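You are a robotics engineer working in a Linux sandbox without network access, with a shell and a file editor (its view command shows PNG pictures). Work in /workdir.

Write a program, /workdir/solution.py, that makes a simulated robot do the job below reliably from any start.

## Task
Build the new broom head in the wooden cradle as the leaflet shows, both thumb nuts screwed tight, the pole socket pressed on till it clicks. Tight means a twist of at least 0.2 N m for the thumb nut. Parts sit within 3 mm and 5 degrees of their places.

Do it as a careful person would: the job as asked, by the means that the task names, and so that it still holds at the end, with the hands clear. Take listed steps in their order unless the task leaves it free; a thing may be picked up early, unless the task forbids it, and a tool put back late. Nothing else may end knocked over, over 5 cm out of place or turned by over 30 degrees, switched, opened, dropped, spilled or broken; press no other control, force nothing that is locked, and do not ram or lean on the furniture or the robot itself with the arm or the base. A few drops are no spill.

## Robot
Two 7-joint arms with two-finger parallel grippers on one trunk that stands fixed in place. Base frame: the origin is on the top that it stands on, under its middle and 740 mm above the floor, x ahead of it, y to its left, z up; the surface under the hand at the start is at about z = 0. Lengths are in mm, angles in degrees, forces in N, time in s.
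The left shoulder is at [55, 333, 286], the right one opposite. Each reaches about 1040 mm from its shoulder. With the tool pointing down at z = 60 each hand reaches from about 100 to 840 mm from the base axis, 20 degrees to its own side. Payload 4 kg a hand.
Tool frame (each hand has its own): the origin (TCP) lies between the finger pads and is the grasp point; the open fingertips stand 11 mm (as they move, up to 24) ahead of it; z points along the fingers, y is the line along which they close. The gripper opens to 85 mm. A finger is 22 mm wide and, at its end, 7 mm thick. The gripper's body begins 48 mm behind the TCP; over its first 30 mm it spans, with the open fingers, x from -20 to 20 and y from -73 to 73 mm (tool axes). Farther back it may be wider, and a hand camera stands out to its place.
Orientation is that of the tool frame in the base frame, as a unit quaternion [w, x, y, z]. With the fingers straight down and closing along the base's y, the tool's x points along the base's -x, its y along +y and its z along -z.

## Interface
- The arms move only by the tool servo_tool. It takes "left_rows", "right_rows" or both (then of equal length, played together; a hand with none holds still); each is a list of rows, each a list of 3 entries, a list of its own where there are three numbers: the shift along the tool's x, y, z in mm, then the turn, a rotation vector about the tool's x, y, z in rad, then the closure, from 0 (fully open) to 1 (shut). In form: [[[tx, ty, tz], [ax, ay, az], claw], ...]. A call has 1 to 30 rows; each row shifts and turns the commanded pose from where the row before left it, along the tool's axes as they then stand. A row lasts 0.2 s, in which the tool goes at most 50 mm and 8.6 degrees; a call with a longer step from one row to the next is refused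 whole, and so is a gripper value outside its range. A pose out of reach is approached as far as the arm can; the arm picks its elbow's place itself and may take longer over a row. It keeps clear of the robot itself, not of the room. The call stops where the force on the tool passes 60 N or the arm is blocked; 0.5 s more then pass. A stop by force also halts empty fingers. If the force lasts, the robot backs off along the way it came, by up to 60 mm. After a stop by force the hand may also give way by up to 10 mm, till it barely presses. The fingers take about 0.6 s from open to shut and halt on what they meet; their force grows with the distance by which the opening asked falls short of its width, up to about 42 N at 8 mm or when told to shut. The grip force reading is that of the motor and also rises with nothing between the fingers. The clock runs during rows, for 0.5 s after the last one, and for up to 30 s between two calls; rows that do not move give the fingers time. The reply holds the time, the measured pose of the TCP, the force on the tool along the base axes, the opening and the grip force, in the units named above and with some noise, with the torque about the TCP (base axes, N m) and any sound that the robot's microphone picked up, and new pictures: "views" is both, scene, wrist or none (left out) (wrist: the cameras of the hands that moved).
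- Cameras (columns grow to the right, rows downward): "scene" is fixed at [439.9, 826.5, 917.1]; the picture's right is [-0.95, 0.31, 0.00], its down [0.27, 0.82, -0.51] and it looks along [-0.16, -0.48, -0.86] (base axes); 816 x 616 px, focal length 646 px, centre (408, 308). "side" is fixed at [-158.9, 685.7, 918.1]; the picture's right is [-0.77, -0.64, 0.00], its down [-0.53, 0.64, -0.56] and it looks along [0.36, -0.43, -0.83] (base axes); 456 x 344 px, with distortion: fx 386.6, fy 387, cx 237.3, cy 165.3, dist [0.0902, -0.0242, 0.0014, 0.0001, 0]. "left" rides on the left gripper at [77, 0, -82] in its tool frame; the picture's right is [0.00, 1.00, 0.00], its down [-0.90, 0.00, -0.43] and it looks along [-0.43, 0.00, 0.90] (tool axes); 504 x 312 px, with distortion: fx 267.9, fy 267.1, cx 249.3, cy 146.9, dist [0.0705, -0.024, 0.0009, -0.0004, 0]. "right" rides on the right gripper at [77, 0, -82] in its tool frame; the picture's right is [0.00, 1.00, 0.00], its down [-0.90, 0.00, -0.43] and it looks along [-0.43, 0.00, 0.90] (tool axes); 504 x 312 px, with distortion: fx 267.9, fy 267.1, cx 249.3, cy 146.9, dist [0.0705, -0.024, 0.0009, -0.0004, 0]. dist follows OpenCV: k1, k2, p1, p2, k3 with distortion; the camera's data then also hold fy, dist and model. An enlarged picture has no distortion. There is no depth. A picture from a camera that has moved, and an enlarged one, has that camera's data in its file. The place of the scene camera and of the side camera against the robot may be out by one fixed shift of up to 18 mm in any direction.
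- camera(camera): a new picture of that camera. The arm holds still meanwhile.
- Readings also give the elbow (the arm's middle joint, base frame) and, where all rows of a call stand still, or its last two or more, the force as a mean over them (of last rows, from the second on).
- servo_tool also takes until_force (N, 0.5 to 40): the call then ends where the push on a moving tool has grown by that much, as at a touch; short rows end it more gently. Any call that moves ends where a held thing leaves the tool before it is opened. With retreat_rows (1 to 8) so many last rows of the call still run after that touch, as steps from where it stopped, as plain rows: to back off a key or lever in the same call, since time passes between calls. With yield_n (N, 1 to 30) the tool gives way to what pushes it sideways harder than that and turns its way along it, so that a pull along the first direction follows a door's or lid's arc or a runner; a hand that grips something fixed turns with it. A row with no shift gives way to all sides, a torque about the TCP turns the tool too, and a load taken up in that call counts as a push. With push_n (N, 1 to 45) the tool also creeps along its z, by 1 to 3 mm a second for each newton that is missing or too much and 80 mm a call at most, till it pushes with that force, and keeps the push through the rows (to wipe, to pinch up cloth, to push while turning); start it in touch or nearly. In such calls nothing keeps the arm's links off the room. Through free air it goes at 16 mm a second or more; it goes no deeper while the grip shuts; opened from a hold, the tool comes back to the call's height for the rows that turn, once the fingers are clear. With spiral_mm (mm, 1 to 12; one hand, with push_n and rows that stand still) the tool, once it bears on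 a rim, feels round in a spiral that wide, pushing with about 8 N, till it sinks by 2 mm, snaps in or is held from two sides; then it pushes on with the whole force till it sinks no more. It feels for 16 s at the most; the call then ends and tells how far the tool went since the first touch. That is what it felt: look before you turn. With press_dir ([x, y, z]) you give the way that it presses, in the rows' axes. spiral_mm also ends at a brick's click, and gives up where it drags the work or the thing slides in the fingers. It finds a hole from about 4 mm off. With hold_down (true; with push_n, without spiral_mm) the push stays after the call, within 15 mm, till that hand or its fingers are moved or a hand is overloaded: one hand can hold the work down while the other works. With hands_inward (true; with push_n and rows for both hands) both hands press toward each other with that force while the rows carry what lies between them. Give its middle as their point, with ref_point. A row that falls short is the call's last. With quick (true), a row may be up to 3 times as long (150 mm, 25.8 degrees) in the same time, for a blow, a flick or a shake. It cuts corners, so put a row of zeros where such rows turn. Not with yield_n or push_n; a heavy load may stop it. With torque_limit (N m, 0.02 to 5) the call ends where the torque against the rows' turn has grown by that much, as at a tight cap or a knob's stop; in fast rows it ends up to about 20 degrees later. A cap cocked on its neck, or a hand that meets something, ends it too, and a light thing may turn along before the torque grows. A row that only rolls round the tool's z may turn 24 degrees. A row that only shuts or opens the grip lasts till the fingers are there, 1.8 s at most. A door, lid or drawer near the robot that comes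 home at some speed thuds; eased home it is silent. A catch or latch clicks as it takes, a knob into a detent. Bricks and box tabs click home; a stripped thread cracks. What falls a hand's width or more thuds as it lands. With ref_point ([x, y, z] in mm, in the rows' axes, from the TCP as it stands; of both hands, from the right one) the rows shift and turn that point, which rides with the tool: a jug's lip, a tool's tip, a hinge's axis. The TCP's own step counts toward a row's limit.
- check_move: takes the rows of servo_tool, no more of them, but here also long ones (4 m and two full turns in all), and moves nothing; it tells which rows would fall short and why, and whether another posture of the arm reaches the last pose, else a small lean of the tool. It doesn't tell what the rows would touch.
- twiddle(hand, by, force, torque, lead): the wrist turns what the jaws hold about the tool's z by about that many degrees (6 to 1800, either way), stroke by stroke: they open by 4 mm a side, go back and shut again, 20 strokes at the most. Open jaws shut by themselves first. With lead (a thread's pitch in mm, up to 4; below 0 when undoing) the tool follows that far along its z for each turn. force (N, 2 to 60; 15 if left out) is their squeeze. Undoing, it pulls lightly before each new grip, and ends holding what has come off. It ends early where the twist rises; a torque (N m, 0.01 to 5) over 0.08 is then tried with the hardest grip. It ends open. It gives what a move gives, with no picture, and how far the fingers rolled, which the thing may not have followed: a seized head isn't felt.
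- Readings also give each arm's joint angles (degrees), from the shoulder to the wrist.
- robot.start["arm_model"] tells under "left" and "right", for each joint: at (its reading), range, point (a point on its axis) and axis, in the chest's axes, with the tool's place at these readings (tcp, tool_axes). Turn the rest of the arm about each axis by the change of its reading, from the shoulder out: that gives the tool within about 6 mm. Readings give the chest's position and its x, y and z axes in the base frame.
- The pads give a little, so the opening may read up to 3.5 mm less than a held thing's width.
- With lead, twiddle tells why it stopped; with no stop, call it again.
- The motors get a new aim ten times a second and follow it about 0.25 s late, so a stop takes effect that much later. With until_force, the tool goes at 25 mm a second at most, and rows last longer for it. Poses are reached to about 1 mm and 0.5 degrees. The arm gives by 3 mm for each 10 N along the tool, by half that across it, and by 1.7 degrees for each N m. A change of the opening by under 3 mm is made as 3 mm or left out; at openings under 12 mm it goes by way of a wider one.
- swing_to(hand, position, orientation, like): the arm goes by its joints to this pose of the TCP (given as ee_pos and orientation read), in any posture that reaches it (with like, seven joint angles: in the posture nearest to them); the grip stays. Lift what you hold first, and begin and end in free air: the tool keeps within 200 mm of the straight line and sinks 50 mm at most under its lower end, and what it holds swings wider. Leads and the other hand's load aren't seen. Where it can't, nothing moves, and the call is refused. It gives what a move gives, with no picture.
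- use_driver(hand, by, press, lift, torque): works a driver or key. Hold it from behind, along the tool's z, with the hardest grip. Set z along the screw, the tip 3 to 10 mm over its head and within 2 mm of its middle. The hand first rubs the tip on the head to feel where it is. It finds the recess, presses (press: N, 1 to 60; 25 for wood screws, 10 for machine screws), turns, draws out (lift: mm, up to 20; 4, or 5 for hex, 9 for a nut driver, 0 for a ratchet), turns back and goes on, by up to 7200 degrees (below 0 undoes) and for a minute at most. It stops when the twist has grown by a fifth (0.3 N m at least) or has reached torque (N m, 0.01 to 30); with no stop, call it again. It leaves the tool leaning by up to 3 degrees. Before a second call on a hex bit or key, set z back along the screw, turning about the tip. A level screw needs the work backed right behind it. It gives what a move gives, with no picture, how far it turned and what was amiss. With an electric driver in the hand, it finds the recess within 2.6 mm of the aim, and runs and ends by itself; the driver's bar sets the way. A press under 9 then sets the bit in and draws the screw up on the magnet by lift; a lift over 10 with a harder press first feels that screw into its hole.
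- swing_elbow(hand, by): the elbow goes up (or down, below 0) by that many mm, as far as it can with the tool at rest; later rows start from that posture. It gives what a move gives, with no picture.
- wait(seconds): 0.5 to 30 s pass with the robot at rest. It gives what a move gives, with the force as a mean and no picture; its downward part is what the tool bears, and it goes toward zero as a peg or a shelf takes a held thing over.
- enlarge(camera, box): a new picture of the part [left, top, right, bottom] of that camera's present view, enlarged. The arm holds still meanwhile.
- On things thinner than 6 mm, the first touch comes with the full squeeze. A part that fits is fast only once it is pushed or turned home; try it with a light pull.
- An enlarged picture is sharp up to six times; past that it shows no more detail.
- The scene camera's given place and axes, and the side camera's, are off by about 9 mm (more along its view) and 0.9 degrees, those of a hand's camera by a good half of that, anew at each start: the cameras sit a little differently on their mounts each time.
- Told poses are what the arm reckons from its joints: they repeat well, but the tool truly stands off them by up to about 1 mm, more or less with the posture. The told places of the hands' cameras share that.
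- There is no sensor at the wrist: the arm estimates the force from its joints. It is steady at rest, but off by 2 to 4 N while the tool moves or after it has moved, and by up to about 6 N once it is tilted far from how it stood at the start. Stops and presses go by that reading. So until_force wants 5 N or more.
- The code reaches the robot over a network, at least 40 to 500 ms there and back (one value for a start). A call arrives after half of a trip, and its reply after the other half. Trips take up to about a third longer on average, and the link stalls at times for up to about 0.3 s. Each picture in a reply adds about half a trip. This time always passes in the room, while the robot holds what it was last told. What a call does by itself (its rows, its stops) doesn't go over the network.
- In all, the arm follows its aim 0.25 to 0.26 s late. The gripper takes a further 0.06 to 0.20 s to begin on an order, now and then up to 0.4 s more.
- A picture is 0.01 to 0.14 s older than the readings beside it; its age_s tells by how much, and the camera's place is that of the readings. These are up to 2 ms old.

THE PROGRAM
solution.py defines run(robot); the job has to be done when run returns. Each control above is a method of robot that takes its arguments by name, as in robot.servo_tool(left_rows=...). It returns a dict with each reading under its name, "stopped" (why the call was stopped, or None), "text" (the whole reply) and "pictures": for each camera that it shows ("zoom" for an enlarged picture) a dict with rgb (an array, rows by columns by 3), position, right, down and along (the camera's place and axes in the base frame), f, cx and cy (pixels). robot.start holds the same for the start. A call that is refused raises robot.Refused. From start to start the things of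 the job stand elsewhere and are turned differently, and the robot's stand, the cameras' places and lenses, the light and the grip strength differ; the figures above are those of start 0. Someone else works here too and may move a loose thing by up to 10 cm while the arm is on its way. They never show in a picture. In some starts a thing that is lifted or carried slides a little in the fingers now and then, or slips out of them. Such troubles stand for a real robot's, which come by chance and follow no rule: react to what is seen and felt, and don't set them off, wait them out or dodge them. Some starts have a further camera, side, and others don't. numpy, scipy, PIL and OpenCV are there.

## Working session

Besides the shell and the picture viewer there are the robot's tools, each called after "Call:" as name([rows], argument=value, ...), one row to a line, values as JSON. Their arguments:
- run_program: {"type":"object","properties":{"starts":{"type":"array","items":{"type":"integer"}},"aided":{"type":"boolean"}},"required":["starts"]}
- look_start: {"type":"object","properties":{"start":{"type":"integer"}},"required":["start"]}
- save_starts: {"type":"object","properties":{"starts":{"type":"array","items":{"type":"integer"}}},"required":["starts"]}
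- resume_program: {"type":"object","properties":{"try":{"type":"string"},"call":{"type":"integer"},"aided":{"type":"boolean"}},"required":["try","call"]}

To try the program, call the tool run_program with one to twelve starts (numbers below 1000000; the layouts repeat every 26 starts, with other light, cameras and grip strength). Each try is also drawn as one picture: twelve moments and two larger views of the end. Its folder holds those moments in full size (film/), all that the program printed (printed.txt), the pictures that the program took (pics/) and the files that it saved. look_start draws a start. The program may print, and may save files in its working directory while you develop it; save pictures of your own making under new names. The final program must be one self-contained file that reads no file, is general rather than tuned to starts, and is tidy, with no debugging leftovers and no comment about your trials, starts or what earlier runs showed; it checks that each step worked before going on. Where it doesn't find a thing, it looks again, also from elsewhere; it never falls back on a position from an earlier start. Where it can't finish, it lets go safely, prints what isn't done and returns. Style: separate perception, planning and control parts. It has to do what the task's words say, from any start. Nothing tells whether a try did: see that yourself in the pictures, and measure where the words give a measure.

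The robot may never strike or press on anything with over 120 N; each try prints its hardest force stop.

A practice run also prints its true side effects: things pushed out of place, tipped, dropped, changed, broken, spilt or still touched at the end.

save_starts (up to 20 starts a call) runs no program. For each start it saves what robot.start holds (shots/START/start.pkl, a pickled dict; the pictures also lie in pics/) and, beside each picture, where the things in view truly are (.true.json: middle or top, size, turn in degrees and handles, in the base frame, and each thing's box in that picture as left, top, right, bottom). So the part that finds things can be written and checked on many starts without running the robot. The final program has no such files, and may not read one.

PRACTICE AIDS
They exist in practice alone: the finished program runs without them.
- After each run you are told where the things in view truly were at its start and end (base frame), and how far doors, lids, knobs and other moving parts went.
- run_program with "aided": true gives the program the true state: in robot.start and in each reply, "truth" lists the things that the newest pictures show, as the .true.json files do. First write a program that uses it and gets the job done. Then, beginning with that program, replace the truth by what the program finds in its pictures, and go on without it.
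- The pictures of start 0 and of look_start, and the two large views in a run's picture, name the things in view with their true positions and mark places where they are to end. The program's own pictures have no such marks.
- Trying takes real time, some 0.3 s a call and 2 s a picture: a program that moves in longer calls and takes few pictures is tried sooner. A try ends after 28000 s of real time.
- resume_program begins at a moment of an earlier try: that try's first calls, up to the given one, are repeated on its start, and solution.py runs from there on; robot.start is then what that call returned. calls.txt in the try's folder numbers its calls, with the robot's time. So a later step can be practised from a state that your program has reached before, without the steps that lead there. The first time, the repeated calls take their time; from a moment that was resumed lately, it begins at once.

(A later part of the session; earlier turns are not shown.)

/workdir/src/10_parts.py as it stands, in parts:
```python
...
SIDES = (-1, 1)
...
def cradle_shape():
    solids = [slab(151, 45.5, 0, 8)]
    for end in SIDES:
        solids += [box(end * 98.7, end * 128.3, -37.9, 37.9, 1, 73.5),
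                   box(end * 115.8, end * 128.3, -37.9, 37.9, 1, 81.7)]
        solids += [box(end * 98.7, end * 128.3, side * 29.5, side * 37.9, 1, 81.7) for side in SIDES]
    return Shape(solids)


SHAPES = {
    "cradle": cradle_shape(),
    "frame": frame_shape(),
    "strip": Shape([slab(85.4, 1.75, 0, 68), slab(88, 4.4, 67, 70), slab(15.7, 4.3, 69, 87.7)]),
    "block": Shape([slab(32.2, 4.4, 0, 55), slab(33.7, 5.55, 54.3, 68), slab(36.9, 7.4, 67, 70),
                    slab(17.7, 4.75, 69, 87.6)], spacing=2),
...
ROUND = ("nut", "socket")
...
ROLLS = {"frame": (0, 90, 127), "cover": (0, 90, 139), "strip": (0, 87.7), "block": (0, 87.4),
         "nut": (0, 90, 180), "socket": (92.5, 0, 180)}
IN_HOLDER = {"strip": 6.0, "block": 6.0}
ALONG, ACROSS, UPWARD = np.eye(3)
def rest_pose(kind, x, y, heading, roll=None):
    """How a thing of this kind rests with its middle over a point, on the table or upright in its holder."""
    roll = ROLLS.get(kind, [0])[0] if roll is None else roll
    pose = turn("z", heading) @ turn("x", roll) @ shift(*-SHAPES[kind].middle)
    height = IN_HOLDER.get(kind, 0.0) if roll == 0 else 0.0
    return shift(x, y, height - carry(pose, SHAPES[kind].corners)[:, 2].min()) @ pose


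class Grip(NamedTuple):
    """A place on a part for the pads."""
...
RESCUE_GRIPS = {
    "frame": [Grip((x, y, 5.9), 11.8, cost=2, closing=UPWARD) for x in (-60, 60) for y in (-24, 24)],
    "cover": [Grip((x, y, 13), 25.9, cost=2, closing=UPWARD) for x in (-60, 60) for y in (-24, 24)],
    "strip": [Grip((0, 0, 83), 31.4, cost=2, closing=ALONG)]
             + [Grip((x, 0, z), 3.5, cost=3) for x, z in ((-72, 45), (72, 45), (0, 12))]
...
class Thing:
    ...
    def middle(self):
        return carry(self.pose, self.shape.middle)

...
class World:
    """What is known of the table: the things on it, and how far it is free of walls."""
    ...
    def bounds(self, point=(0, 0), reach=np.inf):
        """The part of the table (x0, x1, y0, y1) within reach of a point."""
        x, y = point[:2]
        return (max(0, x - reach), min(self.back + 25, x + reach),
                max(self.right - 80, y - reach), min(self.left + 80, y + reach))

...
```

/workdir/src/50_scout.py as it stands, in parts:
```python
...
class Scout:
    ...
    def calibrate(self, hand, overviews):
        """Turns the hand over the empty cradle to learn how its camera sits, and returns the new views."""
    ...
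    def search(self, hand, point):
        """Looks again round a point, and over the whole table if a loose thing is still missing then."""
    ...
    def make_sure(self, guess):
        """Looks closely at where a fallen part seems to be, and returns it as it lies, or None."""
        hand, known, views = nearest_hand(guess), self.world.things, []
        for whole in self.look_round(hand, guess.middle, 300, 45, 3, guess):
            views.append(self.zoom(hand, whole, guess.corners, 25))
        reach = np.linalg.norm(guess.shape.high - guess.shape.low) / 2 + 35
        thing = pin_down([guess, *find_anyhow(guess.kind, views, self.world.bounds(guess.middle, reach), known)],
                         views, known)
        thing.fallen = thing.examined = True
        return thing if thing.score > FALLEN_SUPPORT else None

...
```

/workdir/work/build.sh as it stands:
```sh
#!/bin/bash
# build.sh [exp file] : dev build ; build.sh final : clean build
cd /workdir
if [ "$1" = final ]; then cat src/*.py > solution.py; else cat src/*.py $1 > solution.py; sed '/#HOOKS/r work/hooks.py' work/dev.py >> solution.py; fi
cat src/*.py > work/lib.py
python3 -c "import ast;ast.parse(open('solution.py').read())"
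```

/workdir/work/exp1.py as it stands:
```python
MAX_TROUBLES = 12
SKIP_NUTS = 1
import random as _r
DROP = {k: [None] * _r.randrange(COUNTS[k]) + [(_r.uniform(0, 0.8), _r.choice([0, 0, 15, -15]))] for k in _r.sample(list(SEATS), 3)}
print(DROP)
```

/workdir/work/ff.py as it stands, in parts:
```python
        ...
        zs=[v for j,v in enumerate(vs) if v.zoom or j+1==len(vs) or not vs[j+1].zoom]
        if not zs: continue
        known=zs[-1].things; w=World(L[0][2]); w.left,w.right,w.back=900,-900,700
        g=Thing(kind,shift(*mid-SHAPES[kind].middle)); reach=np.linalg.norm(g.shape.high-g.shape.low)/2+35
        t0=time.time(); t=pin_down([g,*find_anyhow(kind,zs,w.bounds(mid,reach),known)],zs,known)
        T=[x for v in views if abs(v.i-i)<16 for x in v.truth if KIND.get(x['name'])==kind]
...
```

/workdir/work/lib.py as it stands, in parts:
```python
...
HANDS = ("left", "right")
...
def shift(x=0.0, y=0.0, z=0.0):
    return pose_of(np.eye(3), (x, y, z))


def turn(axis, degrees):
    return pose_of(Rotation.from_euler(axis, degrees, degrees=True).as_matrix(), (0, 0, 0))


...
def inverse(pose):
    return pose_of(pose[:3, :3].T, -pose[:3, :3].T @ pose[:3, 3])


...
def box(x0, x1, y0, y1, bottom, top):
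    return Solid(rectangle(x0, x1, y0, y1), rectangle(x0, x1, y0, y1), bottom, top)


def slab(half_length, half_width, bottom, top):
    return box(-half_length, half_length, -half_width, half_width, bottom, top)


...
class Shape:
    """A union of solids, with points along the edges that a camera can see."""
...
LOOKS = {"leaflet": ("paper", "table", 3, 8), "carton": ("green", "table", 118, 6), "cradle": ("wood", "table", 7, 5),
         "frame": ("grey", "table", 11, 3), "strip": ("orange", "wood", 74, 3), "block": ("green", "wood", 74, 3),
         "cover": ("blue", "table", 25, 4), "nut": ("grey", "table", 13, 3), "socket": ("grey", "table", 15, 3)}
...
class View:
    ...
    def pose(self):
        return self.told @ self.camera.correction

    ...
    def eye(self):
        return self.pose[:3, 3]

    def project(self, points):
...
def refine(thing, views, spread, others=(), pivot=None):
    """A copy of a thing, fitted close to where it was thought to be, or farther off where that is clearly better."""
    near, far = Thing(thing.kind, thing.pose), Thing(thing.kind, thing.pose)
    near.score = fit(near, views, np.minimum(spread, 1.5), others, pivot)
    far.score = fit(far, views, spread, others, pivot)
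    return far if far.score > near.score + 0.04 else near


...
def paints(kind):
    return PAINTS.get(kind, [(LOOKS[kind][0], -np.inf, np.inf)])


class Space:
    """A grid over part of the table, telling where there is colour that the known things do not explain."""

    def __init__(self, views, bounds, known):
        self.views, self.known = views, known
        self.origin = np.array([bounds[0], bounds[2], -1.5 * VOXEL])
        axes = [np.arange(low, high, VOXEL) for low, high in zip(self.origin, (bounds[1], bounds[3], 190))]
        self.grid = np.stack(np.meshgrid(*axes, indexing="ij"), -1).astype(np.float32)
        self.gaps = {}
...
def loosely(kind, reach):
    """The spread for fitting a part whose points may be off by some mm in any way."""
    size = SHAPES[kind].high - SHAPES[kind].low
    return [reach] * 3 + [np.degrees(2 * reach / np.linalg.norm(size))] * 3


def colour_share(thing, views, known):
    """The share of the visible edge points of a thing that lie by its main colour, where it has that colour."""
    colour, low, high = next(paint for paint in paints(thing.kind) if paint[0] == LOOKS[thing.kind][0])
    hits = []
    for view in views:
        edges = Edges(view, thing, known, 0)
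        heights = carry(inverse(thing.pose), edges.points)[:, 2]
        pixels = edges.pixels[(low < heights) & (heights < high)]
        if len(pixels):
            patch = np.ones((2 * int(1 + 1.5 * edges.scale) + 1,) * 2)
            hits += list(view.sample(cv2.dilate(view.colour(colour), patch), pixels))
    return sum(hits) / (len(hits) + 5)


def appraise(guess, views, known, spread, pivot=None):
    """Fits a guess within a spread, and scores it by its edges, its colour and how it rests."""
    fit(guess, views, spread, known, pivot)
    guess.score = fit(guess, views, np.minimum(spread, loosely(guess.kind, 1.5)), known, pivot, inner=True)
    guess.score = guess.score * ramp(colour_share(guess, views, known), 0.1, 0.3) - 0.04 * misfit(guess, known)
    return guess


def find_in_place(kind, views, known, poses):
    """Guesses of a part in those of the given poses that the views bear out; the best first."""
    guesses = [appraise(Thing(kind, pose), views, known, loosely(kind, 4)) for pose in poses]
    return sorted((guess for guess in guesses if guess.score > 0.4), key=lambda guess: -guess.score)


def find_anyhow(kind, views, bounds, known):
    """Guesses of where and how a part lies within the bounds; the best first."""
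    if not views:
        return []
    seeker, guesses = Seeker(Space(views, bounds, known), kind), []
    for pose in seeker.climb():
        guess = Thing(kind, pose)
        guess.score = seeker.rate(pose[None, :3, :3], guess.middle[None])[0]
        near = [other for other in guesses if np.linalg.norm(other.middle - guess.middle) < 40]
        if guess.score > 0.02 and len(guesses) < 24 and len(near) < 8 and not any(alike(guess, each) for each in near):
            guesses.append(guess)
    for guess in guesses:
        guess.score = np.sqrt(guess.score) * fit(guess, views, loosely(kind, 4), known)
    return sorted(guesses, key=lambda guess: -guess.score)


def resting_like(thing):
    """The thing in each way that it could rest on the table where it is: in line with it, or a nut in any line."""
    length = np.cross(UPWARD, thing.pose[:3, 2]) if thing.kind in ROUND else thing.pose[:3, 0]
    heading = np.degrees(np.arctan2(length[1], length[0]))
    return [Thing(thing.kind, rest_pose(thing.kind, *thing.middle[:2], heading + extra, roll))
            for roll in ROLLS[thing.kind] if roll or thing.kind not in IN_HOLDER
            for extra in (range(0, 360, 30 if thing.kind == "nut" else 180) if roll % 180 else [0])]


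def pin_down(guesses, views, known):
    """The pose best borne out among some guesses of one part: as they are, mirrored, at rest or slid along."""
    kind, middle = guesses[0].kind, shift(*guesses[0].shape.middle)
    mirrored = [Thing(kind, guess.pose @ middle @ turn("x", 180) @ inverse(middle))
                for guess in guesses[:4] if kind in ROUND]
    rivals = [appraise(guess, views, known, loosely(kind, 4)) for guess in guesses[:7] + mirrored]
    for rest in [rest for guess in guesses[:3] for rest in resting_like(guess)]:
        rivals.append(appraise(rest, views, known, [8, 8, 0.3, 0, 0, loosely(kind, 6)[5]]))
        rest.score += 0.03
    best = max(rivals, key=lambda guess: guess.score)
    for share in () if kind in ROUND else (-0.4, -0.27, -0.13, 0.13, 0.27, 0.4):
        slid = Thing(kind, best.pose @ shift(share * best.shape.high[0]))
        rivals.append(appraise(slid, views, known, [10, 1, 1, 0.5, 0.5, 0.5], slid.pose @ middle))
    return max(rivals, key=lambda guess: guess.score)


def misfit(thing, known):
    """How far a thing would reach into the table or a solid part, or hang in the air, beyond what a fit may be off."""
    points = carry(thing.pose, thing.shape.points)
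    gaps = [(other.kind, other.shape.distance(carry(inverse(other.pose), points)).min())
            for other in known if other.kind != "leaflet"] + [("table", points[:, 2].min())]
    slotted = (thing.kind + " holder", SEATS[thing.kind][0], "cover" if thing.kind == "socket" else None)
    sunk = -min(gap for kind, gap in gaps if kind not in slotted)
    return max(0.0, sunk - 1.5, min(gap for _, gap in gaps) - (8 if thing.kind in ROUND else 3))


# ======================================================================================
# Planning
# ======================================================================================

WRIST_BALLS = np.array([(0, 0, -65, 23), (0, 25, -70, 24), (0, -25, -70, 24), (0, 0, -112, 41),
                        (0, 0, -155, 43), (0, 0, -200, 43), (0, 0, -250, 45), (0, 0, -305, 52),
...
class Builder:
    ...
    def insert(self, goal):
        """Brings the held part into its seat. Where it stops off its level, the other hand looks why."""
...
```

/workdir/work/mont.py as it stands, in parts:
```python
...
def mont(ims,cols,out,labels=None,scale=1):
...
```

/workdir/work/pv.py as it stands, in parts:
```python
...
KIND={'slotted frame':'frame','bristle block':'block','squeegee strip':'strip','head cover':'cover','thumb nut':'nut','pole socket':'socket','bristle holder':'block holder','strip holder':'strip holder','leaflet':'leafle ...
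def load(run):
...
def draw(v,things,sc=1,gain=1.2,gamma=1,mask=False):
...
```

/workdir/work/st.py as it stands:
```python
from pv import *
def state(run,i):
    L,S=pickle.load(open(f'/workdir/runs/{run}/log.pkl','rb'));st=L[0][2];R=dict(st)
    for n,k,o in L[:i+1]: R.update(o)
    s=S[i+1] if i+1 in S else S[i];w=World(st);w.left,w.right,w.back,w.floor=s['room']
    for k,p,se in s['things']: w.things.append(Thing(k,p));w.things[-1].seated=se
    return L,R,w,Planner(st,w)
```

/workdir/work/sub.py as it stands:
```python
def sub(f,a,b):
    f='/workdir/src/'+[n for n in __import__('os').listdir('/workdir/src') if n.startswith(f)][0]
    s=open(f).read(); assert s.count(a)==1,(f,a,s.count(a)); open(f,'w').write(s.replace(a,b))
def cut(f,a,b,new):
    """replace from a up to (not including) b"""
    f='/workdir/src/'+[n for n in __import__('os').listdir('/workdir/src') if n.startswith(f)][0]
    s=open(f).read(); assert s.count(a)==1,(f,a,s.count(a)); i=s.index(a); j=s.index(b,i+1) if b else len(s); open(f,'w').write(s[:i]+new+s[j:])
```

View /workdir/work/m.png

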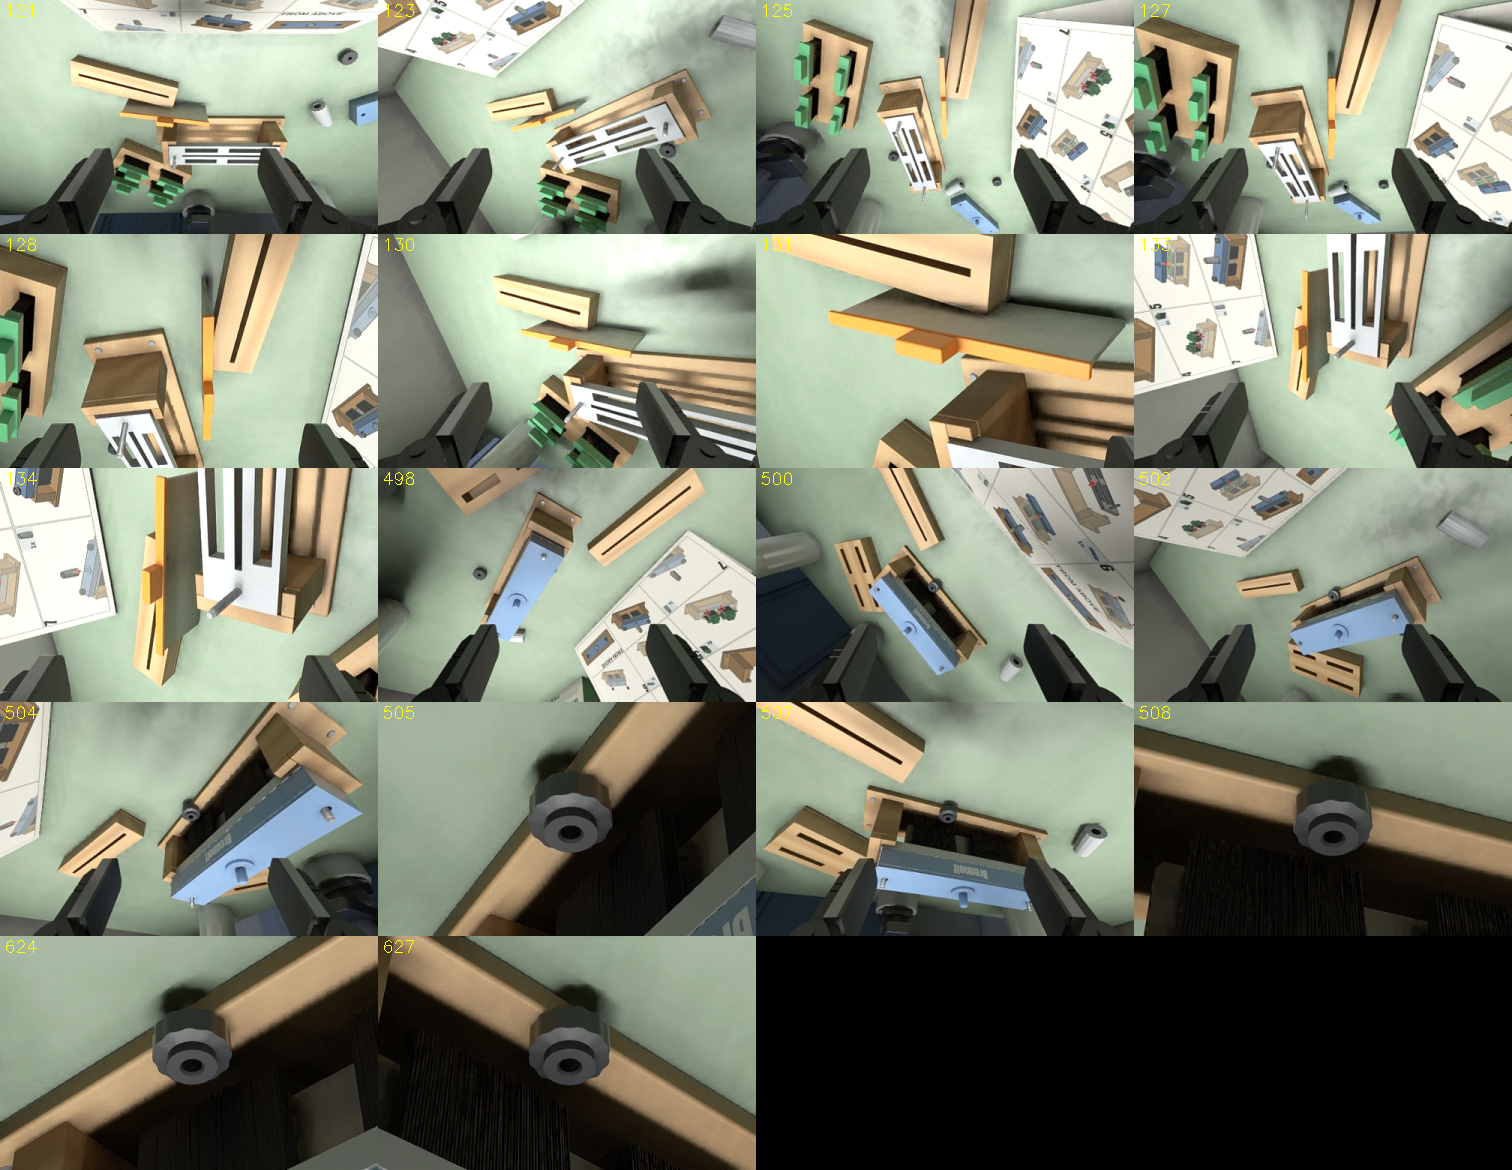

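```bash
cd /workdir && python3 - <<'E'
import sys; sys.path.insert(0,'/workdir/work')
from st import *
L,views,_=load('030_start272')
vs=[v for v in views if v.i in (505,508,624,128)]
ims=[draw(v,[t for t in v.things if t.kind=='cradle'],sc=1,gamma=0.7) for v in vs]
print([i.shape for i in ims])
mont([cv2.resize(i,(756,468)) for i in ims],2,'/workdir/work/m.png',[str(v.i) for v in vs],1)
zs=[v for v in views if v.i in (505,508)]; known=zs[0].things
t=Thing('nut',shift(342,-8,28)@turn('x',180)); t=appraise(t,zs,known,loosely('nut',2)); print(t.score,t.middle,colour_share(t,zs,known),misfit(t,known))
w=World(L[0][2]); w.left,w.right,w.back=900,-900,700
G=find_anyhow('nut',zs,w.bounds((341.7,-4.8),55),known)
for g in G[:8]: print(round(g.score,2),g.middle,g.pose[:3,2])
b=pin_down(G,zs,known);print(b.score,b.middle,b.pose[:3,2])
E
```

```text
[(313, 504, 3), (313, 504, 3), (313, 504, 3), (313, 504, 3)]
0.8734151 [342.09  -8.21  21.02] 0.7698702 0.0
0.27 [345.61  -8.79  18.42] [-0.96 -0.02  0.27]
0.26 [344.11  -7.49  17.84] [-0.88 -0.35  0.31]
0.26 [341.99 -10.51  21.25] [ 0.58  0.62 -0.53]
0.25 [339.66  -8.84  19.48] [ 0.91  0.32 -0.26]
0.23 [339.94  -7.26  19.72] [ 0.93 -0.16 -0.34]
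0.22 [339.88  -4.84  21.73] [ 0.66 -0.61 -0.43]
0.2 [340.73  -9.19  19.33] [ 0.75 -0.06 -0.65]
0.2 [346.02 -10.71  17.05] [-0.63  0.49  0.6 ]
0.47418547043078896 [343.12  -8.73   6.54] [0. 0. 1.]
```

View /workdir/work/m.png

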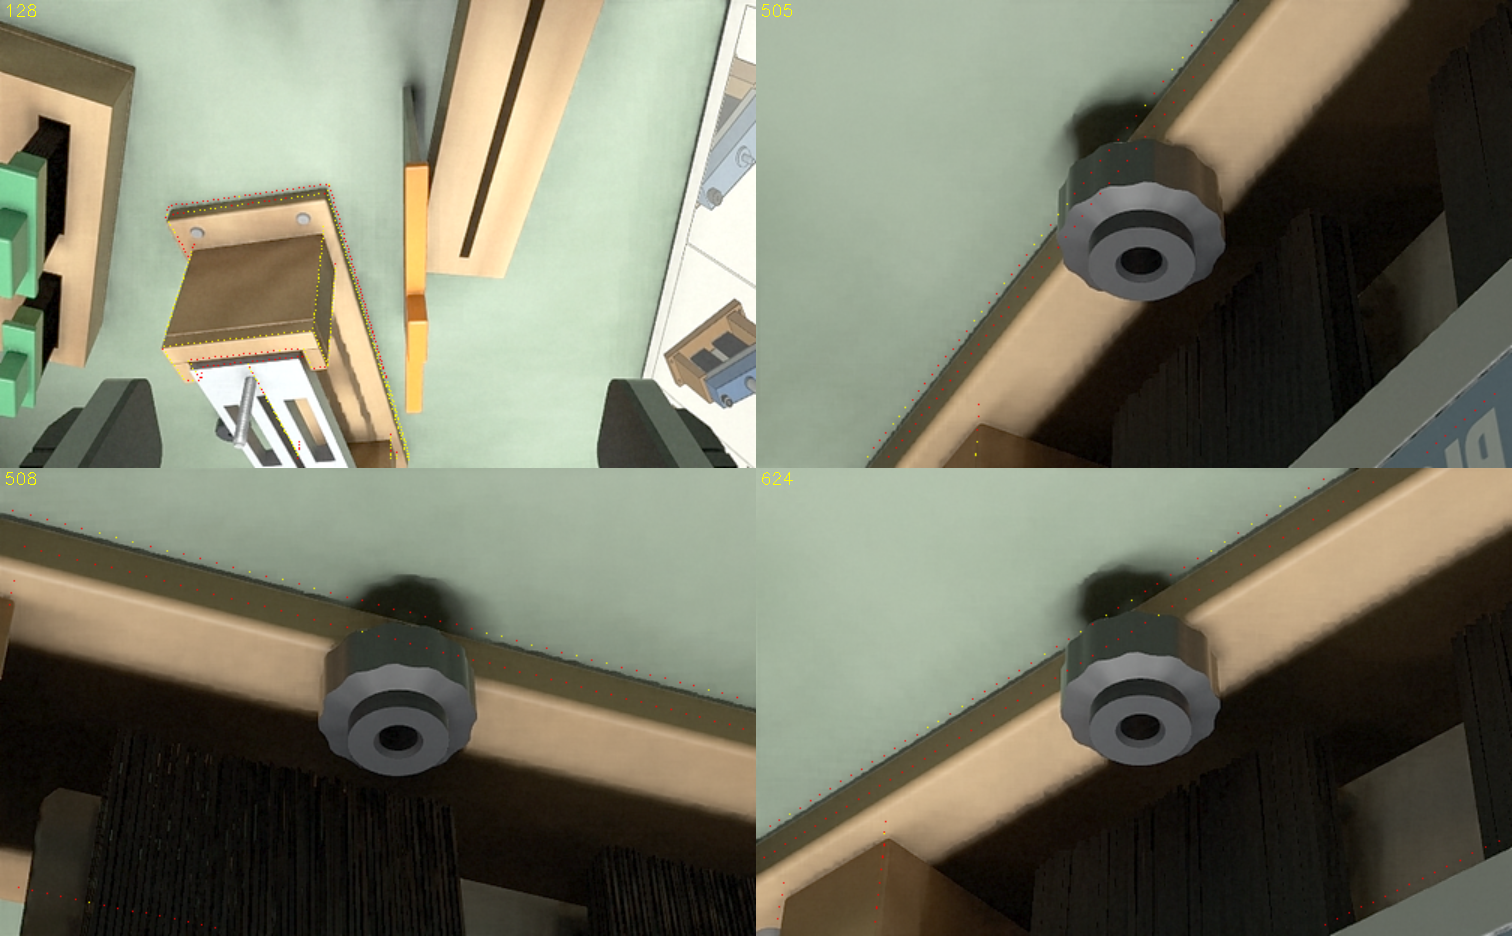

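```bash
cd /workdir && cat > work/ce.py <<'E'
"""calibration accuracy for cradle model variants"""
from st import *
import re
def cradle(L=151,W=45.5,H=8,a=98.7,b=128.3,w=37.9,h1=73.5,h2=81.7,c=115.8,d=29.5):
    solids=[slab(L,W,0,H)]
    for end in SIDES:
        solids+=[box(end*a,end*b,-w,w,1,h1),box(end*c,end*b,-w,w,1,h2)]
        solids+=[box(end*a,end*b,s*d,s*w,1,h2) for s in SIDES]
    return Shape(solids)
V={'old':cradle(),'h11':cradle(150,45,11.3),'h12':cradle(150,45,11.5,98.7,128.3,37.9,74,82),'mid':cradle(150.5,45.2,11.3)}
if __name__=='__main__':
  out={k:[] for k in V}
  for run in sys.argv[1:]:
    L,views,_=load(run); N=open(f'/workdir/runs/{run}/notes.txt').read()
    first=int(re.search(r'\[(\d+)\] plan',N)[1]); ins=[(int(a),b) for a,b in re.findall(r'\[(\d+)\] inspect (\w+) \w True',N)]
    ex=[(int(a),b) for a,b in re.findall(r'\[(\d+)\] examine (\w+) \w True',N)]
    sv=[v for v in views if v.i<=first]; things=sv[-1].things; cams={v.hand:v.camera for v in views}
    o=run[4:]
    for name,shape in V.items():
        SHAPES['cradle']=shape; cr=Thing('cradle',[t for t in things if t.kind=='cradle'][0].pose); others=[t for t in things if t.kind!='cradle']
        sc=[]
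        for h in HANDS[::-1]:
            cams[h].correction=np.eye(4); sc.append(calibrate([v for v in sv if v.hand==h],cr,others))
        E=[];Z=[]
        for i,kind in ins[1::2]+[(-i,k) for i,k in ex]:
            vs=[v for v in views if v.i==i] if i>0 else [v for v in views if -i-5<=v.i<=-i and v.zoom]
            if not vs: continue
            v=vs[-1]; T=[np.array(x['centre']) for x in v.truth if KIND.get(x['name'])==kind]
            c=[(np.linalg.norm(t.middle-x),t,x) for t in v.things if t.kind==kind for x in T if np.linalg.norm(v.project(t.middle[None])[0]-v.size/2)<60]
            if not c: continue
            _,t,x=min(c,key=lambda e:e[0]); sp=[2,2,0,0,0,1] if i>0 else [2,2,2,1,1,1]
            g=refine(t,vs,sp,[u for u in v.things if u is not t]); (E if i>0 else Z).append(x-g.middle)
        E=np.array(E);Z=np.array(Z); r=np.sqrt(np.median((E[:,:2]**2).sum(1))); out[name].append([np.mean(sc),r,np.sqrt(np.median((Z[:,:2]**2).sum(1))),np.median(Z[:,2])])
        o+=f' | {name} '+' '.join('%.2f'%x for x in out[name][-1])
    print(o,flush=True)
  for k,v in out.items(): print(k,np.mean(v,0))
E
cd work; (timeout 570 python3 ce.py 027_start93 028_start43 028_start70 028_start97 028_start160 029_start262 > /tmp/a.txt 2>&1 &  timeout 570 python3 ce.py 027_start120 028_start112 029_start266 029_start270 029_start271 029_start273 > /tmp/b.txt 2>&1; wait); cat /tmp/a.txt /tmp/b.txt
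```

```text
start93 | old 0.79 0.63 0.73 0.55 | h11 0.79 0.83 0.79 0.28 | h12 0.79 1.28 0.81 0.06 | mid 0.79 1.02 0.72 0.25
start43 | old 0.79 0.36 0.40 0.12 | h11 0.79 0.39 0.48 -0.13 | h12 0.79 0.57 0.51 -0.30 | mid 0.78 0.42 0.49 -0.11
start70 | old 0.80 0.60 0.43 0.20 | h11 0.79 0.47 0.35 0.09 | h12 0.79 0.63 0.38 -0.01 | mid 0.79 0.49 0.36 0.05
start97 | old 0.85 0.84 0.95 -0.11 | h11 0.83 0.88 0.97 -0.29 | h12 0.83 0.93 1.01 -0.43 | mid 0.82 0.86 1.00 -0.30
start160 | old 0.81 1.10 0.80 0.12 | h11 0.80 1.10 0.69 -0.17 | h12 0.80 0.99 0.68 -0.27 | mid 0.80 1.09 0.75 -0.12
start262 | old 0.80 0.43 0.62 -0.21 | h11 0.80 0.52 0.71 -0.31 | h12 0.80 0.61 0.72 -0.49 | mid 0.79 0.52 0.75 -0.41
old [0.81 0.66 0.65 0.11]
h11 [ 0.8   0.7   0.66 -0.09]
h12 [ 0.8   0.83  0.68 -0.24]
mid [ 0.79  0.73  0.68 -0.11]
start120 | old 0.83 0.96 0.78 0.08 | h11 0.82 0.83 0.81 -0.03 | h12 0.82 0.63 0.78 -0.20 | mid 0.82 0.77 0.79 -0.12
start112 | old 0.81 0.58 0.55 0.30 | h11 0.81 0.55 0.55 0.07 | h12 0.80 0.61 0.56 -0.10 | mid 0.79 0.55 0.57 0.16
start266 | old 0.82 0.68 0.99 -0.12 | h11 0.81 0.54 1.04 -0.12 | h12 0.81 0.60 0.82 -0.20 | mid 0.80 0.62 1.03 -0.19
start270 | old 0.81 0.83 0.74 -0.69 | h11 0.80 0.77 0.80 -1.00 | h12 0.80 0.95 0.75 -1.20 | mid 0.80 0.86 0.72 -0.96
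start271 | old 0.82 0.59 0.93 0.02 | h11 0.80 0.67 1.01 -0.04 | h12 0.81 0.76 1.09 -0.19 | mid 0.81 0.60 1.01 -0.05
start273 | old 0.82 0.44 0.66 0.11 | h11 0.81 0.55 0.71 0.04 | h12 0.81 0.64 0.66 -0.01 | mid 0.80 0.55 0.81 0.02
old [ 0.82  0.68  0.78 -0.05]
h11 [ 0.81  0.65  0.82 -0.18]
h12 [ 0.81  0.7   0.78 -0.32]
mid [ 0.8   0.66  0.82 -0.19]
```

```bash
cd /workdir && python3 - <<'E'
import sys; sys.path.insert(0,'work')
from sub import *
sub('10', "slab(151, 45.5, 0, 8)", "slab(150.3, 45.2, 0, 11.5)")
sub('10', """    "frame": [Grip((x, y, 5.9), 11.8, cost=2, closing=UPWARD) for x in (-60, 60) for y in (-24, 24)],
    "cover": [Grip((x, y, 13), 25.9, cost=2, closing=UPWARD) for x in (-60, 60) for y in (-24, 24)],
""", """    "frame": [Grip((x, y, 5.9), 11.8, cost=2, closing=UPWARD) for x in (-60, 60) for y in (-24, 24)],
    "cover": [Grip((x, y, 13), 25.9, cost=2, closing=UPWARD) for x in (-60, 60) for y in (-24, 24)],
""")
cut('25', "def resting_like(thing):", "def misfit(", '''def resting_like(thing):
    """The thing in each way that it could rest on the table, where it is and in line with it."""
    length = np.cross(UPWARD, thing.pose[:3, 2]) if thing.kind in ROUND else thing.pose[:3, 0]
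    heading = np.degrees(np.arctan2(length[1], length[0]))
    return [Thing(thing.kind, rest_pose(thing.kind, *thing.middle[:2], heading + extra, roll))
            for roll in ROLLS[thing.kind] if roll or thing.kind not in IN_HOLDER
            for extra in ((0, 180) if roll % 180 else (0,))]


def turned_like(thing):
    """The thing in the turns that its colour hardly tells apart: a nut's any, a socket's end for end, else rolls."""
    kind, (_, low, high) = thing.kind, main_paint(thing.kind)
    centre = shift(z=np.clip([low, high], 0, thing.shape.high[2]).mean())
    if kind == "nut":
        return [Thing(kind, shift(*thing.middle) @ turn("z", heading) @ turn("x", roll) @ inverse(centre))
                for roll in range(0, 181, 30) for heading in range(0, 360, 30 if roll % 180 else 360)]
    return [Thing(kind, thing.pose @ centre @ turn("x", roll) @ inverse(centre))
            for roll in ([180] if kind == "socket" else range(20, 360, 20))]


def best_first(guesses):
    return sorted(guesses, key=lambda guess: -guess.score)


def pin_down(guesses, views, known):
    """The pose best borne out among some guesses of one part: as they are, turned, at rest or slid along."""
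    kind, middle = guesses[0].kind, shift(*guesses[0].shape.middle)
    turned = [turned for guess in guesses[:4 if kind == "socket" else 1] for turned in turned_like(guess)]
    rivals = best_first(appraise(guess, views, known, loosely(kind, 4)) for guess in guesses[:7] + turned)
    rivals = best_first(appraise(guess, views, known, loosely(kind, 4)) for guess in rivals[:4])
    for rest in [rest for guess in guesses[:2] + rivals[:2] for rest in resting_like(guess)]:
        rivals.append(appraise(rest, views, known, [8, 8, 0.3, 0, 0, loosely(kind, 6)[5]]))
        rest.score += 0.03
    best = best_first(rivals)[0]
    for share in () if kind in ROUND else (-0.4, -0.27, -0.13, 0.13, 0.27, 0.4):
        slid = Thing(kind, best.pose @ shift(share * best.shape.high[0]))
        rivals.append(appraise(slid, views, known, [10, 1, 1, 0.5, 0.5, 0.5], slid.pose @ middle))
    return best_first(rivals)[0]


''')
sub('25', """class Space:""", '''def main_paint(kind):
    return next(paint for paint in paints(kind) if paint[0] == LOOKS[kind][0])


class Space:''')
sub('25', "next(paint for paint in paints(thing.kind) if paint[0] == LOOKS[thing.kind][0])", "main_paint(thing.kind)")
sub('25', "return sorted((guess for guess in guesses if guess.score > 0.4), key=lambda guess: -guess.score)", "return best_first(guess for guess in guesses if guess.score > 0.4)")
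sub('25', "    return sorted(guesses, key=lambda guess: -guess.score)\n\n\ndef resting_like", "    return best_first(guesses)\n\n\ndef resting_like")
sub('50', """        thing = pin_down([guess, *find_anyhow(guess.kind, views, self.world.bounds(guess.middle, reach), known)],
                         views, known)
""", """        closer = find_anyhow(guess.kind, views, self.world.bounds(guess.middle, reach), known)
        thing = pin_down([*closer[:1], guess, *closer[1:]], views, known)
""")
E
sed -i 's/t=pin_down(\[g,\*find_anyhow(kind,zs,w.bounds(mid,reach),known)\],zs,known)/c=find_anyhow(kind,zs,w.bounds(mid,reach),known); t=pin_down([*c[:1],g,*c[1:]],zs,known)/' work/ff.py
sed -i "s/        if not zs: continue/        if not zs or abs(mid[1])>620 or mid[0]>700 or (run,kind,*(mid\/\/15)) in DONE: continue\n        DONE.add((run,kind,*(mid\/\/15)))/; s/^import re$/import re; DONE=set()/; s/kind=re.search(r'find_fallen (\\\\w+)',nxt)\[1\]/kind=(re.search(r'find_fallen (\\\\w+)',nxt) or [0,'nut'])[1]/" work/ff.py
work/build.sh work/exp1.py; cd work; (timeout 570 python3 ff.py 030_start272 030_start269 030_start274 028_start112 029_start261 027_start93 > /tmp/a.txt 2>&1 &  timeout 570 python3 ff.py 030_start260 030_start267 030_start265 027_start120  > /tmp/b.txt 2>&1; wait); cat /tmp/a.txt /tmp/b.txt
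```

```text
030_start272 72 frame 3 was 0.91 now 0.88 col 0.84 [ 0.  1. -1.] 0 0 82s
030_start272 134 strip 3 was None now 0.31 col 0.42 [38. 70. 41.] 2 88 9s
030_start272 145 strip 3 was None now 0.39 col 0.54 [-31.  47. -18.] 2 133 12s
030_start272 178 strip 1 was None now 0.03 col 0.00 [-339.  134.   40.] 2 88 5s
030_start272 422 cover 3 was 0.83 now 0.83 col 0.80 [ 1.  1. -1.] 3 3 22s
030_start272 508 nut 2 was None now 0.87 col 0.77 [-0.  0. -1.] 180 179 17s
030_start272 518 nut 3 was None now 0.30 col 0.30 [ 46. -89. -92.] 180 115 19s
030_start272 634 nut 2 was None now 0.50 col 0.42 [-214.  229.    0.] 180 83 16s
Traceback (most recent call last):
  File "/workdir/work/ff.py", line 16, in <module>
    g=Thing(kind,shift(*mid-SHAPES[kind].middle)); reach=np.linalg.norm(g.shape.high-g.shape.low)/2+35
                            ~~~~~~^^^^^^
KeyError: 'TROUBLE'
030_start260 72 frame 3 was 0.82 now 0.82 col 0.92 [ 1. -0. -2.] 13 13 79s
030_start260 132 strip 3 was 0.79 now 0.78 col 0.90 [1. 0. 0.] 88 87 17s
030_start260 494 socket 3 was 0.85 now 0.85 col 0.59 [ 0. -1.  0.] 93 93 8s
030_start260 534 socket 3 was 0.85 now 0.85 col 0.56 [ 0. -1. -0.] 93 93 8s
030_start260 572 socket 4 was 0.86 now 0.86 col 0.73 [ 1.  0. -0.] 93 93 8s
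030_start260 612 socket 3 was 0.89 now 0.89 col 0.49 [-0. -0. -0.] 93 93 8s
030_start267 196 block 3 was None now 0.32 col 0.73 [  3. -10.  -0.] 87 87 13s
030_start267 205 block 3 was 0.70 now 0.69 col 0.99 [ 0.  0. -1.] 87 87 14s
030_start267 347 nut 3 was 0.87 now 0.87 col 0.78 [nan nan nan] None 180 23s
030_start267 410 nut 3 was 0.87 now 0.87 col 0.64 [-0.  1.  0.] 90 90 16s
030_start267 483 socket 2 was 0.80 now 0.78 col 0.81 [-1. -0.  0.] 93 93 4s
030_start267 517 socket 3 was 0.91 now 0.91 col 0.66 [-0.  0.  0.] 93 93 4s
030_start265 67 frame 3 was 0.63 now 0.63 col 0.81 [ 0. -0. -0.] 125 125 30s
030_start265 217 block 3 was 0.67 now 0.67 col 0.98 [-1. -1. -0.] 87 87 14s
030_start265 389 nut 2 was None now 0.47 col 0.77 [-103.  267.   -9.] 0 62 8s
030_start265 399 nut 3 was None now 0.15 col 0.22 [ 112. -239.  -91.] 0 103 6s
030_start265 928 nut 1 was None now 0.00 col 0.00 [ 41. -30.  53.] 0 127 5s
030_start265 938 nut 3 was None now 0.46 col 0.55 [-233.  101.  118.] 0 0 6s
027_start120 78 frame 3 was 0.96 now 0.96 col 0.81 [ 0. -1. -0.] 0 0 28s
```

```bash
cd /workdir; ls; wc -l src/*.py; cat work/build.sh; cat work/exp0.py work/exp1.py; cat src/10_parts.py
```

```text
pics
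runs
shots
solution.py
src
start0
work
   197 src/00_geometry.py
   192 src/10_parts.py
   380 src/20_perception.py
   223 src/25_fallen.py
   252 src/30_planning.py
   339 src/35_grasps.py
   196 src/40_control.py
   216 src/50_scout.py
   405 src/60_job.py
  2400 total
#!/bin/bash
# build.sh [exp file] : dev build ; build.sh final : clean build
cd /workdir
if [ "$1" = final ]; then cat src/*.py > solution.py; else cat src/*.py $1 > solution.py; sed '/#HOOKS/r work/hooks.py' work/dev.py >> solution.py; fi
cat src/*.py > work/lib.py
python3 -c "import ast;ast.parse(open('solution.py').read())"
MAX_TROUBLES = 8
MAX_TROUBLES = 12
SKIP_NUTS = 1
import random as _r
DROP = {k: [None] * _r.randrange(COUNTS[k]) + [(_r.uniform(0, 0.8), _r.choice([0, 0, 15, -15]))] for k in _r.sample(list(SEATS), 3)}
print(DROP)
# ======================================================================================
# The parts and the hand. Each part has its origin under its middle and x along its length.
# ======================================================================================

STUD_X = 102.0
SIDES = (-1, 1)


def frame_shape():
    solids = [cone(2.9, 2.9, 11, 49, x=side * STUD_X) for side in SIDES]
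    for side in SIDES:
        solids += [box(-114, 114, side * 22.7, side * 28, 0, 11.8), box(-114, 114, side * 2.5, side * 10.4, 0, 11.8),
                   box(side * 86.5, side * 114, -28, 28, 0, 11.8), box(-11.6, 11.6, side * 2.5, side * 28, 0, 11.8)]
        solids += [box(end * 80.6, end * 114, side * 2.5, side * 28, 0, 11.8) for end in SIDES]
    return Shape(solids)


def cradle_shape():
    solids = [slab(150.3, 45.2, 0, 11.5)]
    for end in SIDES:
        solids += [box(end * 98.7, end * 128.3, -37.9, 37.9, 1, 73.5),
                   box(end * 115.8, end * 128.3, -37.9, 37.9, 1, 81.7)]
        solids += [box(end * 98.7, end * 128.3, side * 29.5, side * 37.9, 1, 81.7) for side in SIDES]
    return Shape(solids)


SHAPES = {
    "cradle": cradle_shape(),
    "frame": frame_shape(),
    "strip": Shape([slab(85.4, 1.75, 0, 68), slab(88, 4.4, 67, 70), slab(15.7, 4.3, 69, 87.7)]),
    "block": Shape([slab(32.2, 4.4, 0, 55), slab(33.7, 5.55, 54.3, 68), slab(36.9, 7.4, 67, 70),
                    slab(17.7, 4.75, 69, 87.6)], spacing=2),
    "cover": Shape([slab(114.2, 28, 0, 25.9), cone(15, 15, 25, 28.8), cone(5.4, 5.4, 28, 45.4)],
                   hole(3.7, 25.9, 1, -STUD_X) + hole(3.7, 25.9, 1, STUD_X)),
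    "nut": Shape([cone(8.6, 8.6, 0, 4), cone(8.6, 13.3, 3.2, 5.01), cone(13.3, 13.3, 5, 15.1),
                  cone(12.2, 12.2, 15, 16)], hole(3.3, 16, 1) + hole(4.1, 0, -1), spacing=2),
    "socket": Shape([cone(15, 15, 0, 26), cone(15, 13.2, 26, 60)], hole(7.4, 0, -1) + hole(9.1, 60, 1)),
    "strip holder": Shape([slab(100, 25, 0, 30)]),
    "block holder": Shape([slab(100, 50, 0, 36)]),
    "leaflet": Shape([Solid(rectangle(-210, 210, -96.5, 96.5), rectangle(-210, 210, -1, 1), 0, 265)], spacing=8),
    "carton": Shape([slab(125, 35, 0, 120)], spacing=6),
}

# Where each kind of part is set down: the part that carries it, and its places on that part.
SEATS = {"frame": ("cradle", [(0, 0, 74)]),
         "strip": ("frame", [(0, 0, -54.5)]),
         "block": ("frame", [(46.1 * end, 16.5 * side, -54.5) for end in SIDES for side in SIDES]),
         "cover": ("frame", [(0, 0, 12)]),
         "nut": ("frame", [(STUD_X * end, 0, 43.5) for end in SIDES]),
         "socket": ("cover", [(0, 0, 39)])}
# How much farther down a part goes when it is screwed or pressed home.
HOME_TRAVEL = {"nut": 5.5, "socket": 10.0}
SEATED = 3.0  # a part this near the level of its seat is in it
ROUND = ("nut", "socket")

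# The ways a thing can rest on the table, as rolls about its length; it starts in the first.
ROLLS = {"frame": (0, 90, 127), "cover": (0, 90, 139), "strip": (0, 87.7), "block": (0, 87.4),
         "nut": (0, 90, 180), "socket": (92.5, 0, 180)}
IN_HOLDER = {"strip": 6.0, "block": 6.0}
ALONG, ACROSS, UPWARD = np.eye(3)


def rest_pose(kind, x, y, heading, roll=None):
    """How a thing of this kind rests with its middle over a point, on the table or upright in its holder."""
    roll = ROLLS.get(kind, [0])[0] if roll is None else roll
    pose = turn("z", heading) @ turn("x", roll) @ shift(*-SHAPES[kind].middle)
    height = IN_HOLDER.get(kind, 0.0) if roll == 0 else 0.0
    return shift(x, y, height - carry(pose, SHAPES[kind].corners)[:, 2].min()) @ pose


class Grip(NamedTuple):
    """A place on a part for the pads."""
    point: tuple
    width: float
    floor: float = -np.inf  # a grip that can seat the part keeps the fingertips above this height on it
    cost: float = 0.0
    closing: np.ndarray = ACROSS
    offsets: tuple = (0,)  # how far to the side of the point the middle of the pads may lie


GRIPS = {"frame": [Grip((x, 0, 6), 56, 2.5, abs(x) / 20) for x in (0, -35, 35, -62, 62)],
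         "strip": [Grip((0, 0, 80), 8.8, 72.5)],
         "block": [Grip((0, 0, 80), 9.9, 72.5)],
         "cover": [Grip((x, 0, 14), 56, 4, abs(x) / 20) for x in (0, -35, 35, -62, 62)],
         "nut": [Grip((0, 0, 9), 26.8, 2.5)],
         "socket": [Grip((0, 0, 24), 30, 4)]}
ASIDE = (-3, 3, -6, 6)
# Further grips, for a part that has fallen.
RESCUE_GRIPS = {
    "frame": [Grip((x, y, 5.9), 11.8, cost=2, closing=UPWARD) for x in (-60, 60) for y in (-24, 24)],
    "cover": [Grip((x, y, 13), 25.9, cost=2, closing=UPWARD) for x in (-60, 60) for y in (-24, 24)],
    "strip": [Grip((0, 0, 83), 31.4, cost=2, closing=ALONG)]
             + [Grip((x, 0, z), 3.5, cost=3) for x, z in ((-72, 45), (72, 45), (0, 12))]
             + [Grip((x, 0, 68), 8.8, cost=5) for x in (-70, -45, 45, 70)],
    "block": [Grip((0, 0, 55), 67.4, cost=1, closing=ALONG), Grip((0, 0, 28), 64.4, cost=3, closing=ALONG),
              Grip((0, 0, 83), 35.4, cost=4, closing=ALONG), Grip((0, 0, 20), 8.8, cost=3)],
    "nut": [Grip((0, 0, 9), 26.8, 2.5, 1, offsets=ASIDE), Grip((0, 0, 8), 26.8, cost=2, offsets=(0, *ASIDE)),
            Grip((0, 0, 8), 16, cost=3, closing=UPWARD, offsets=(0, *ASIDE))],
    "socket": [Grip((0, 0, 24), 30, cost=2), Grip((0, 0, 45), 28.4, 4, 2),
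               Grip((0, 0, 30), 60, cost=3, closing=UPWARD, offsets=(0, *ASIDE))]}

CAMERA_MOUNT = pose_of(np.array([[0, -0.9026, -0.4305], [1, 0, 0], [0, -0.4305, 0.9026]]), (77, 0, -82))


def fingertip(width):
    """How far the fingertips stand ahead of the TCP."""
    return np.interp(width, [0, 30, 56, 72, 85], [24, 23.5, 20, 16, 11])


def finger_solids(width):
    """The fingers as far as the hand camera sees them, in the tool frame."""
    half, tip = width / 2, fingertip(width)
    solids = []
    for side in SIDES:
        solids += [box(-11.5, 11.5, side * (half - 0.5), side * (half + 8), tip - 40, tip + 0.5),
                   box(-9, 9, side * half, side * (half + 14), tip - 45, tip - 12),
                   box(-19, 19, side * (half + 1), side * (half + 40), tip - 62, tip - 40)]
    return solids


class Thing:
    def __init__(self, kind, pose):
        self.kind = kind
        self.shape = SHAPES[kind]
        self.pose = pose
        self.score = 0.0
        self.seated = False
        self.examined = False
        self.fallen = False
        self.origins = []  # the poses from which it has been picked up

    @property
    def middle(self):
        return carry(self.pose, self.shape.middle)

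    @property
    def corners(self):
        return carry(self.pose, self.shape.corners)

    def level(self, height):
        """Stands the thing upright at a height, where it is."""
        heading = np.degrees(np.arctan2(self.pose[1, 0], self.pose[0, 0]))
        self.pose = shift(*self.middle[:2], height) @ turn("z", heading)

    def off_level(self, seat, travel=0.0):
        """How far the thing, at its worst end, is over a seat or under its travel; infinite where it is beside it."""
        local = inverse(seat) @ self.pose
        if np.hypot(*local[:2, 3]) > 7 or local[2, 2] < 0.9:
            return np.inf
        return max(local[2, 3], -travel - local[2, 3], 0) + np.abs(local[2, :2]) @ self.shape.high[:2]

    def sits_in(self, seat):
        return self.off_level(seat, HOME_TRAVEL.get(self.kind, 0.0)) < SEATED


class World:
    """What is known of the table: the things on it, and how far it is free of walls."""

    def __init__(self, start):
        self.things = []
        self.left = max(415.0, start["left_ee_pos"][1] + 100)
        self.right = min(-415.0, start["right_ee_pos"][1] - 100)
        self.back = 630.0
        self.floor = 285.0

    def all(self, kind):
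        return [thing for thing in self.things if thing.kind == kind]

    def loose(self, kind):
        return [thing for thing in self.all(kind) if not thing.seated]

    def besides(self, *excluded):
        return [thing for thing in self.things if thing not in excluded]

    def widen(self, back, left, right):
        """Takes the room to be free, but for a margin, as far as the table has been seen."""
        self.back = max(self.back, back - 25)
        self.left, self.right = max(self.left, left - 80), min(self.right, right + 80)

    def bounds(self, point=(0, 0), reach=np.inf):
        """The part of the table (x0, x1, y0, y1) within reach of a point."""
        x, y = point[:2]
        return (max(0, x - reach), min(self.back + 25, x + reach),
                max(self.right - 80, y - reach), min(self.left + 80, y + reach))

    def walls(self):
        """The limits of the free room to the back, left and right, moved out to where a fallen part lies."""
        points = np.concatenate([[(self.back, self.left, 0), (self.back, self.right, 0)],
                                 *(thing.corners for thing in self.things if thing.fallen)])
        return points[:, 0].max(), points[:, 1].max(), points[:, 1].min()
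```

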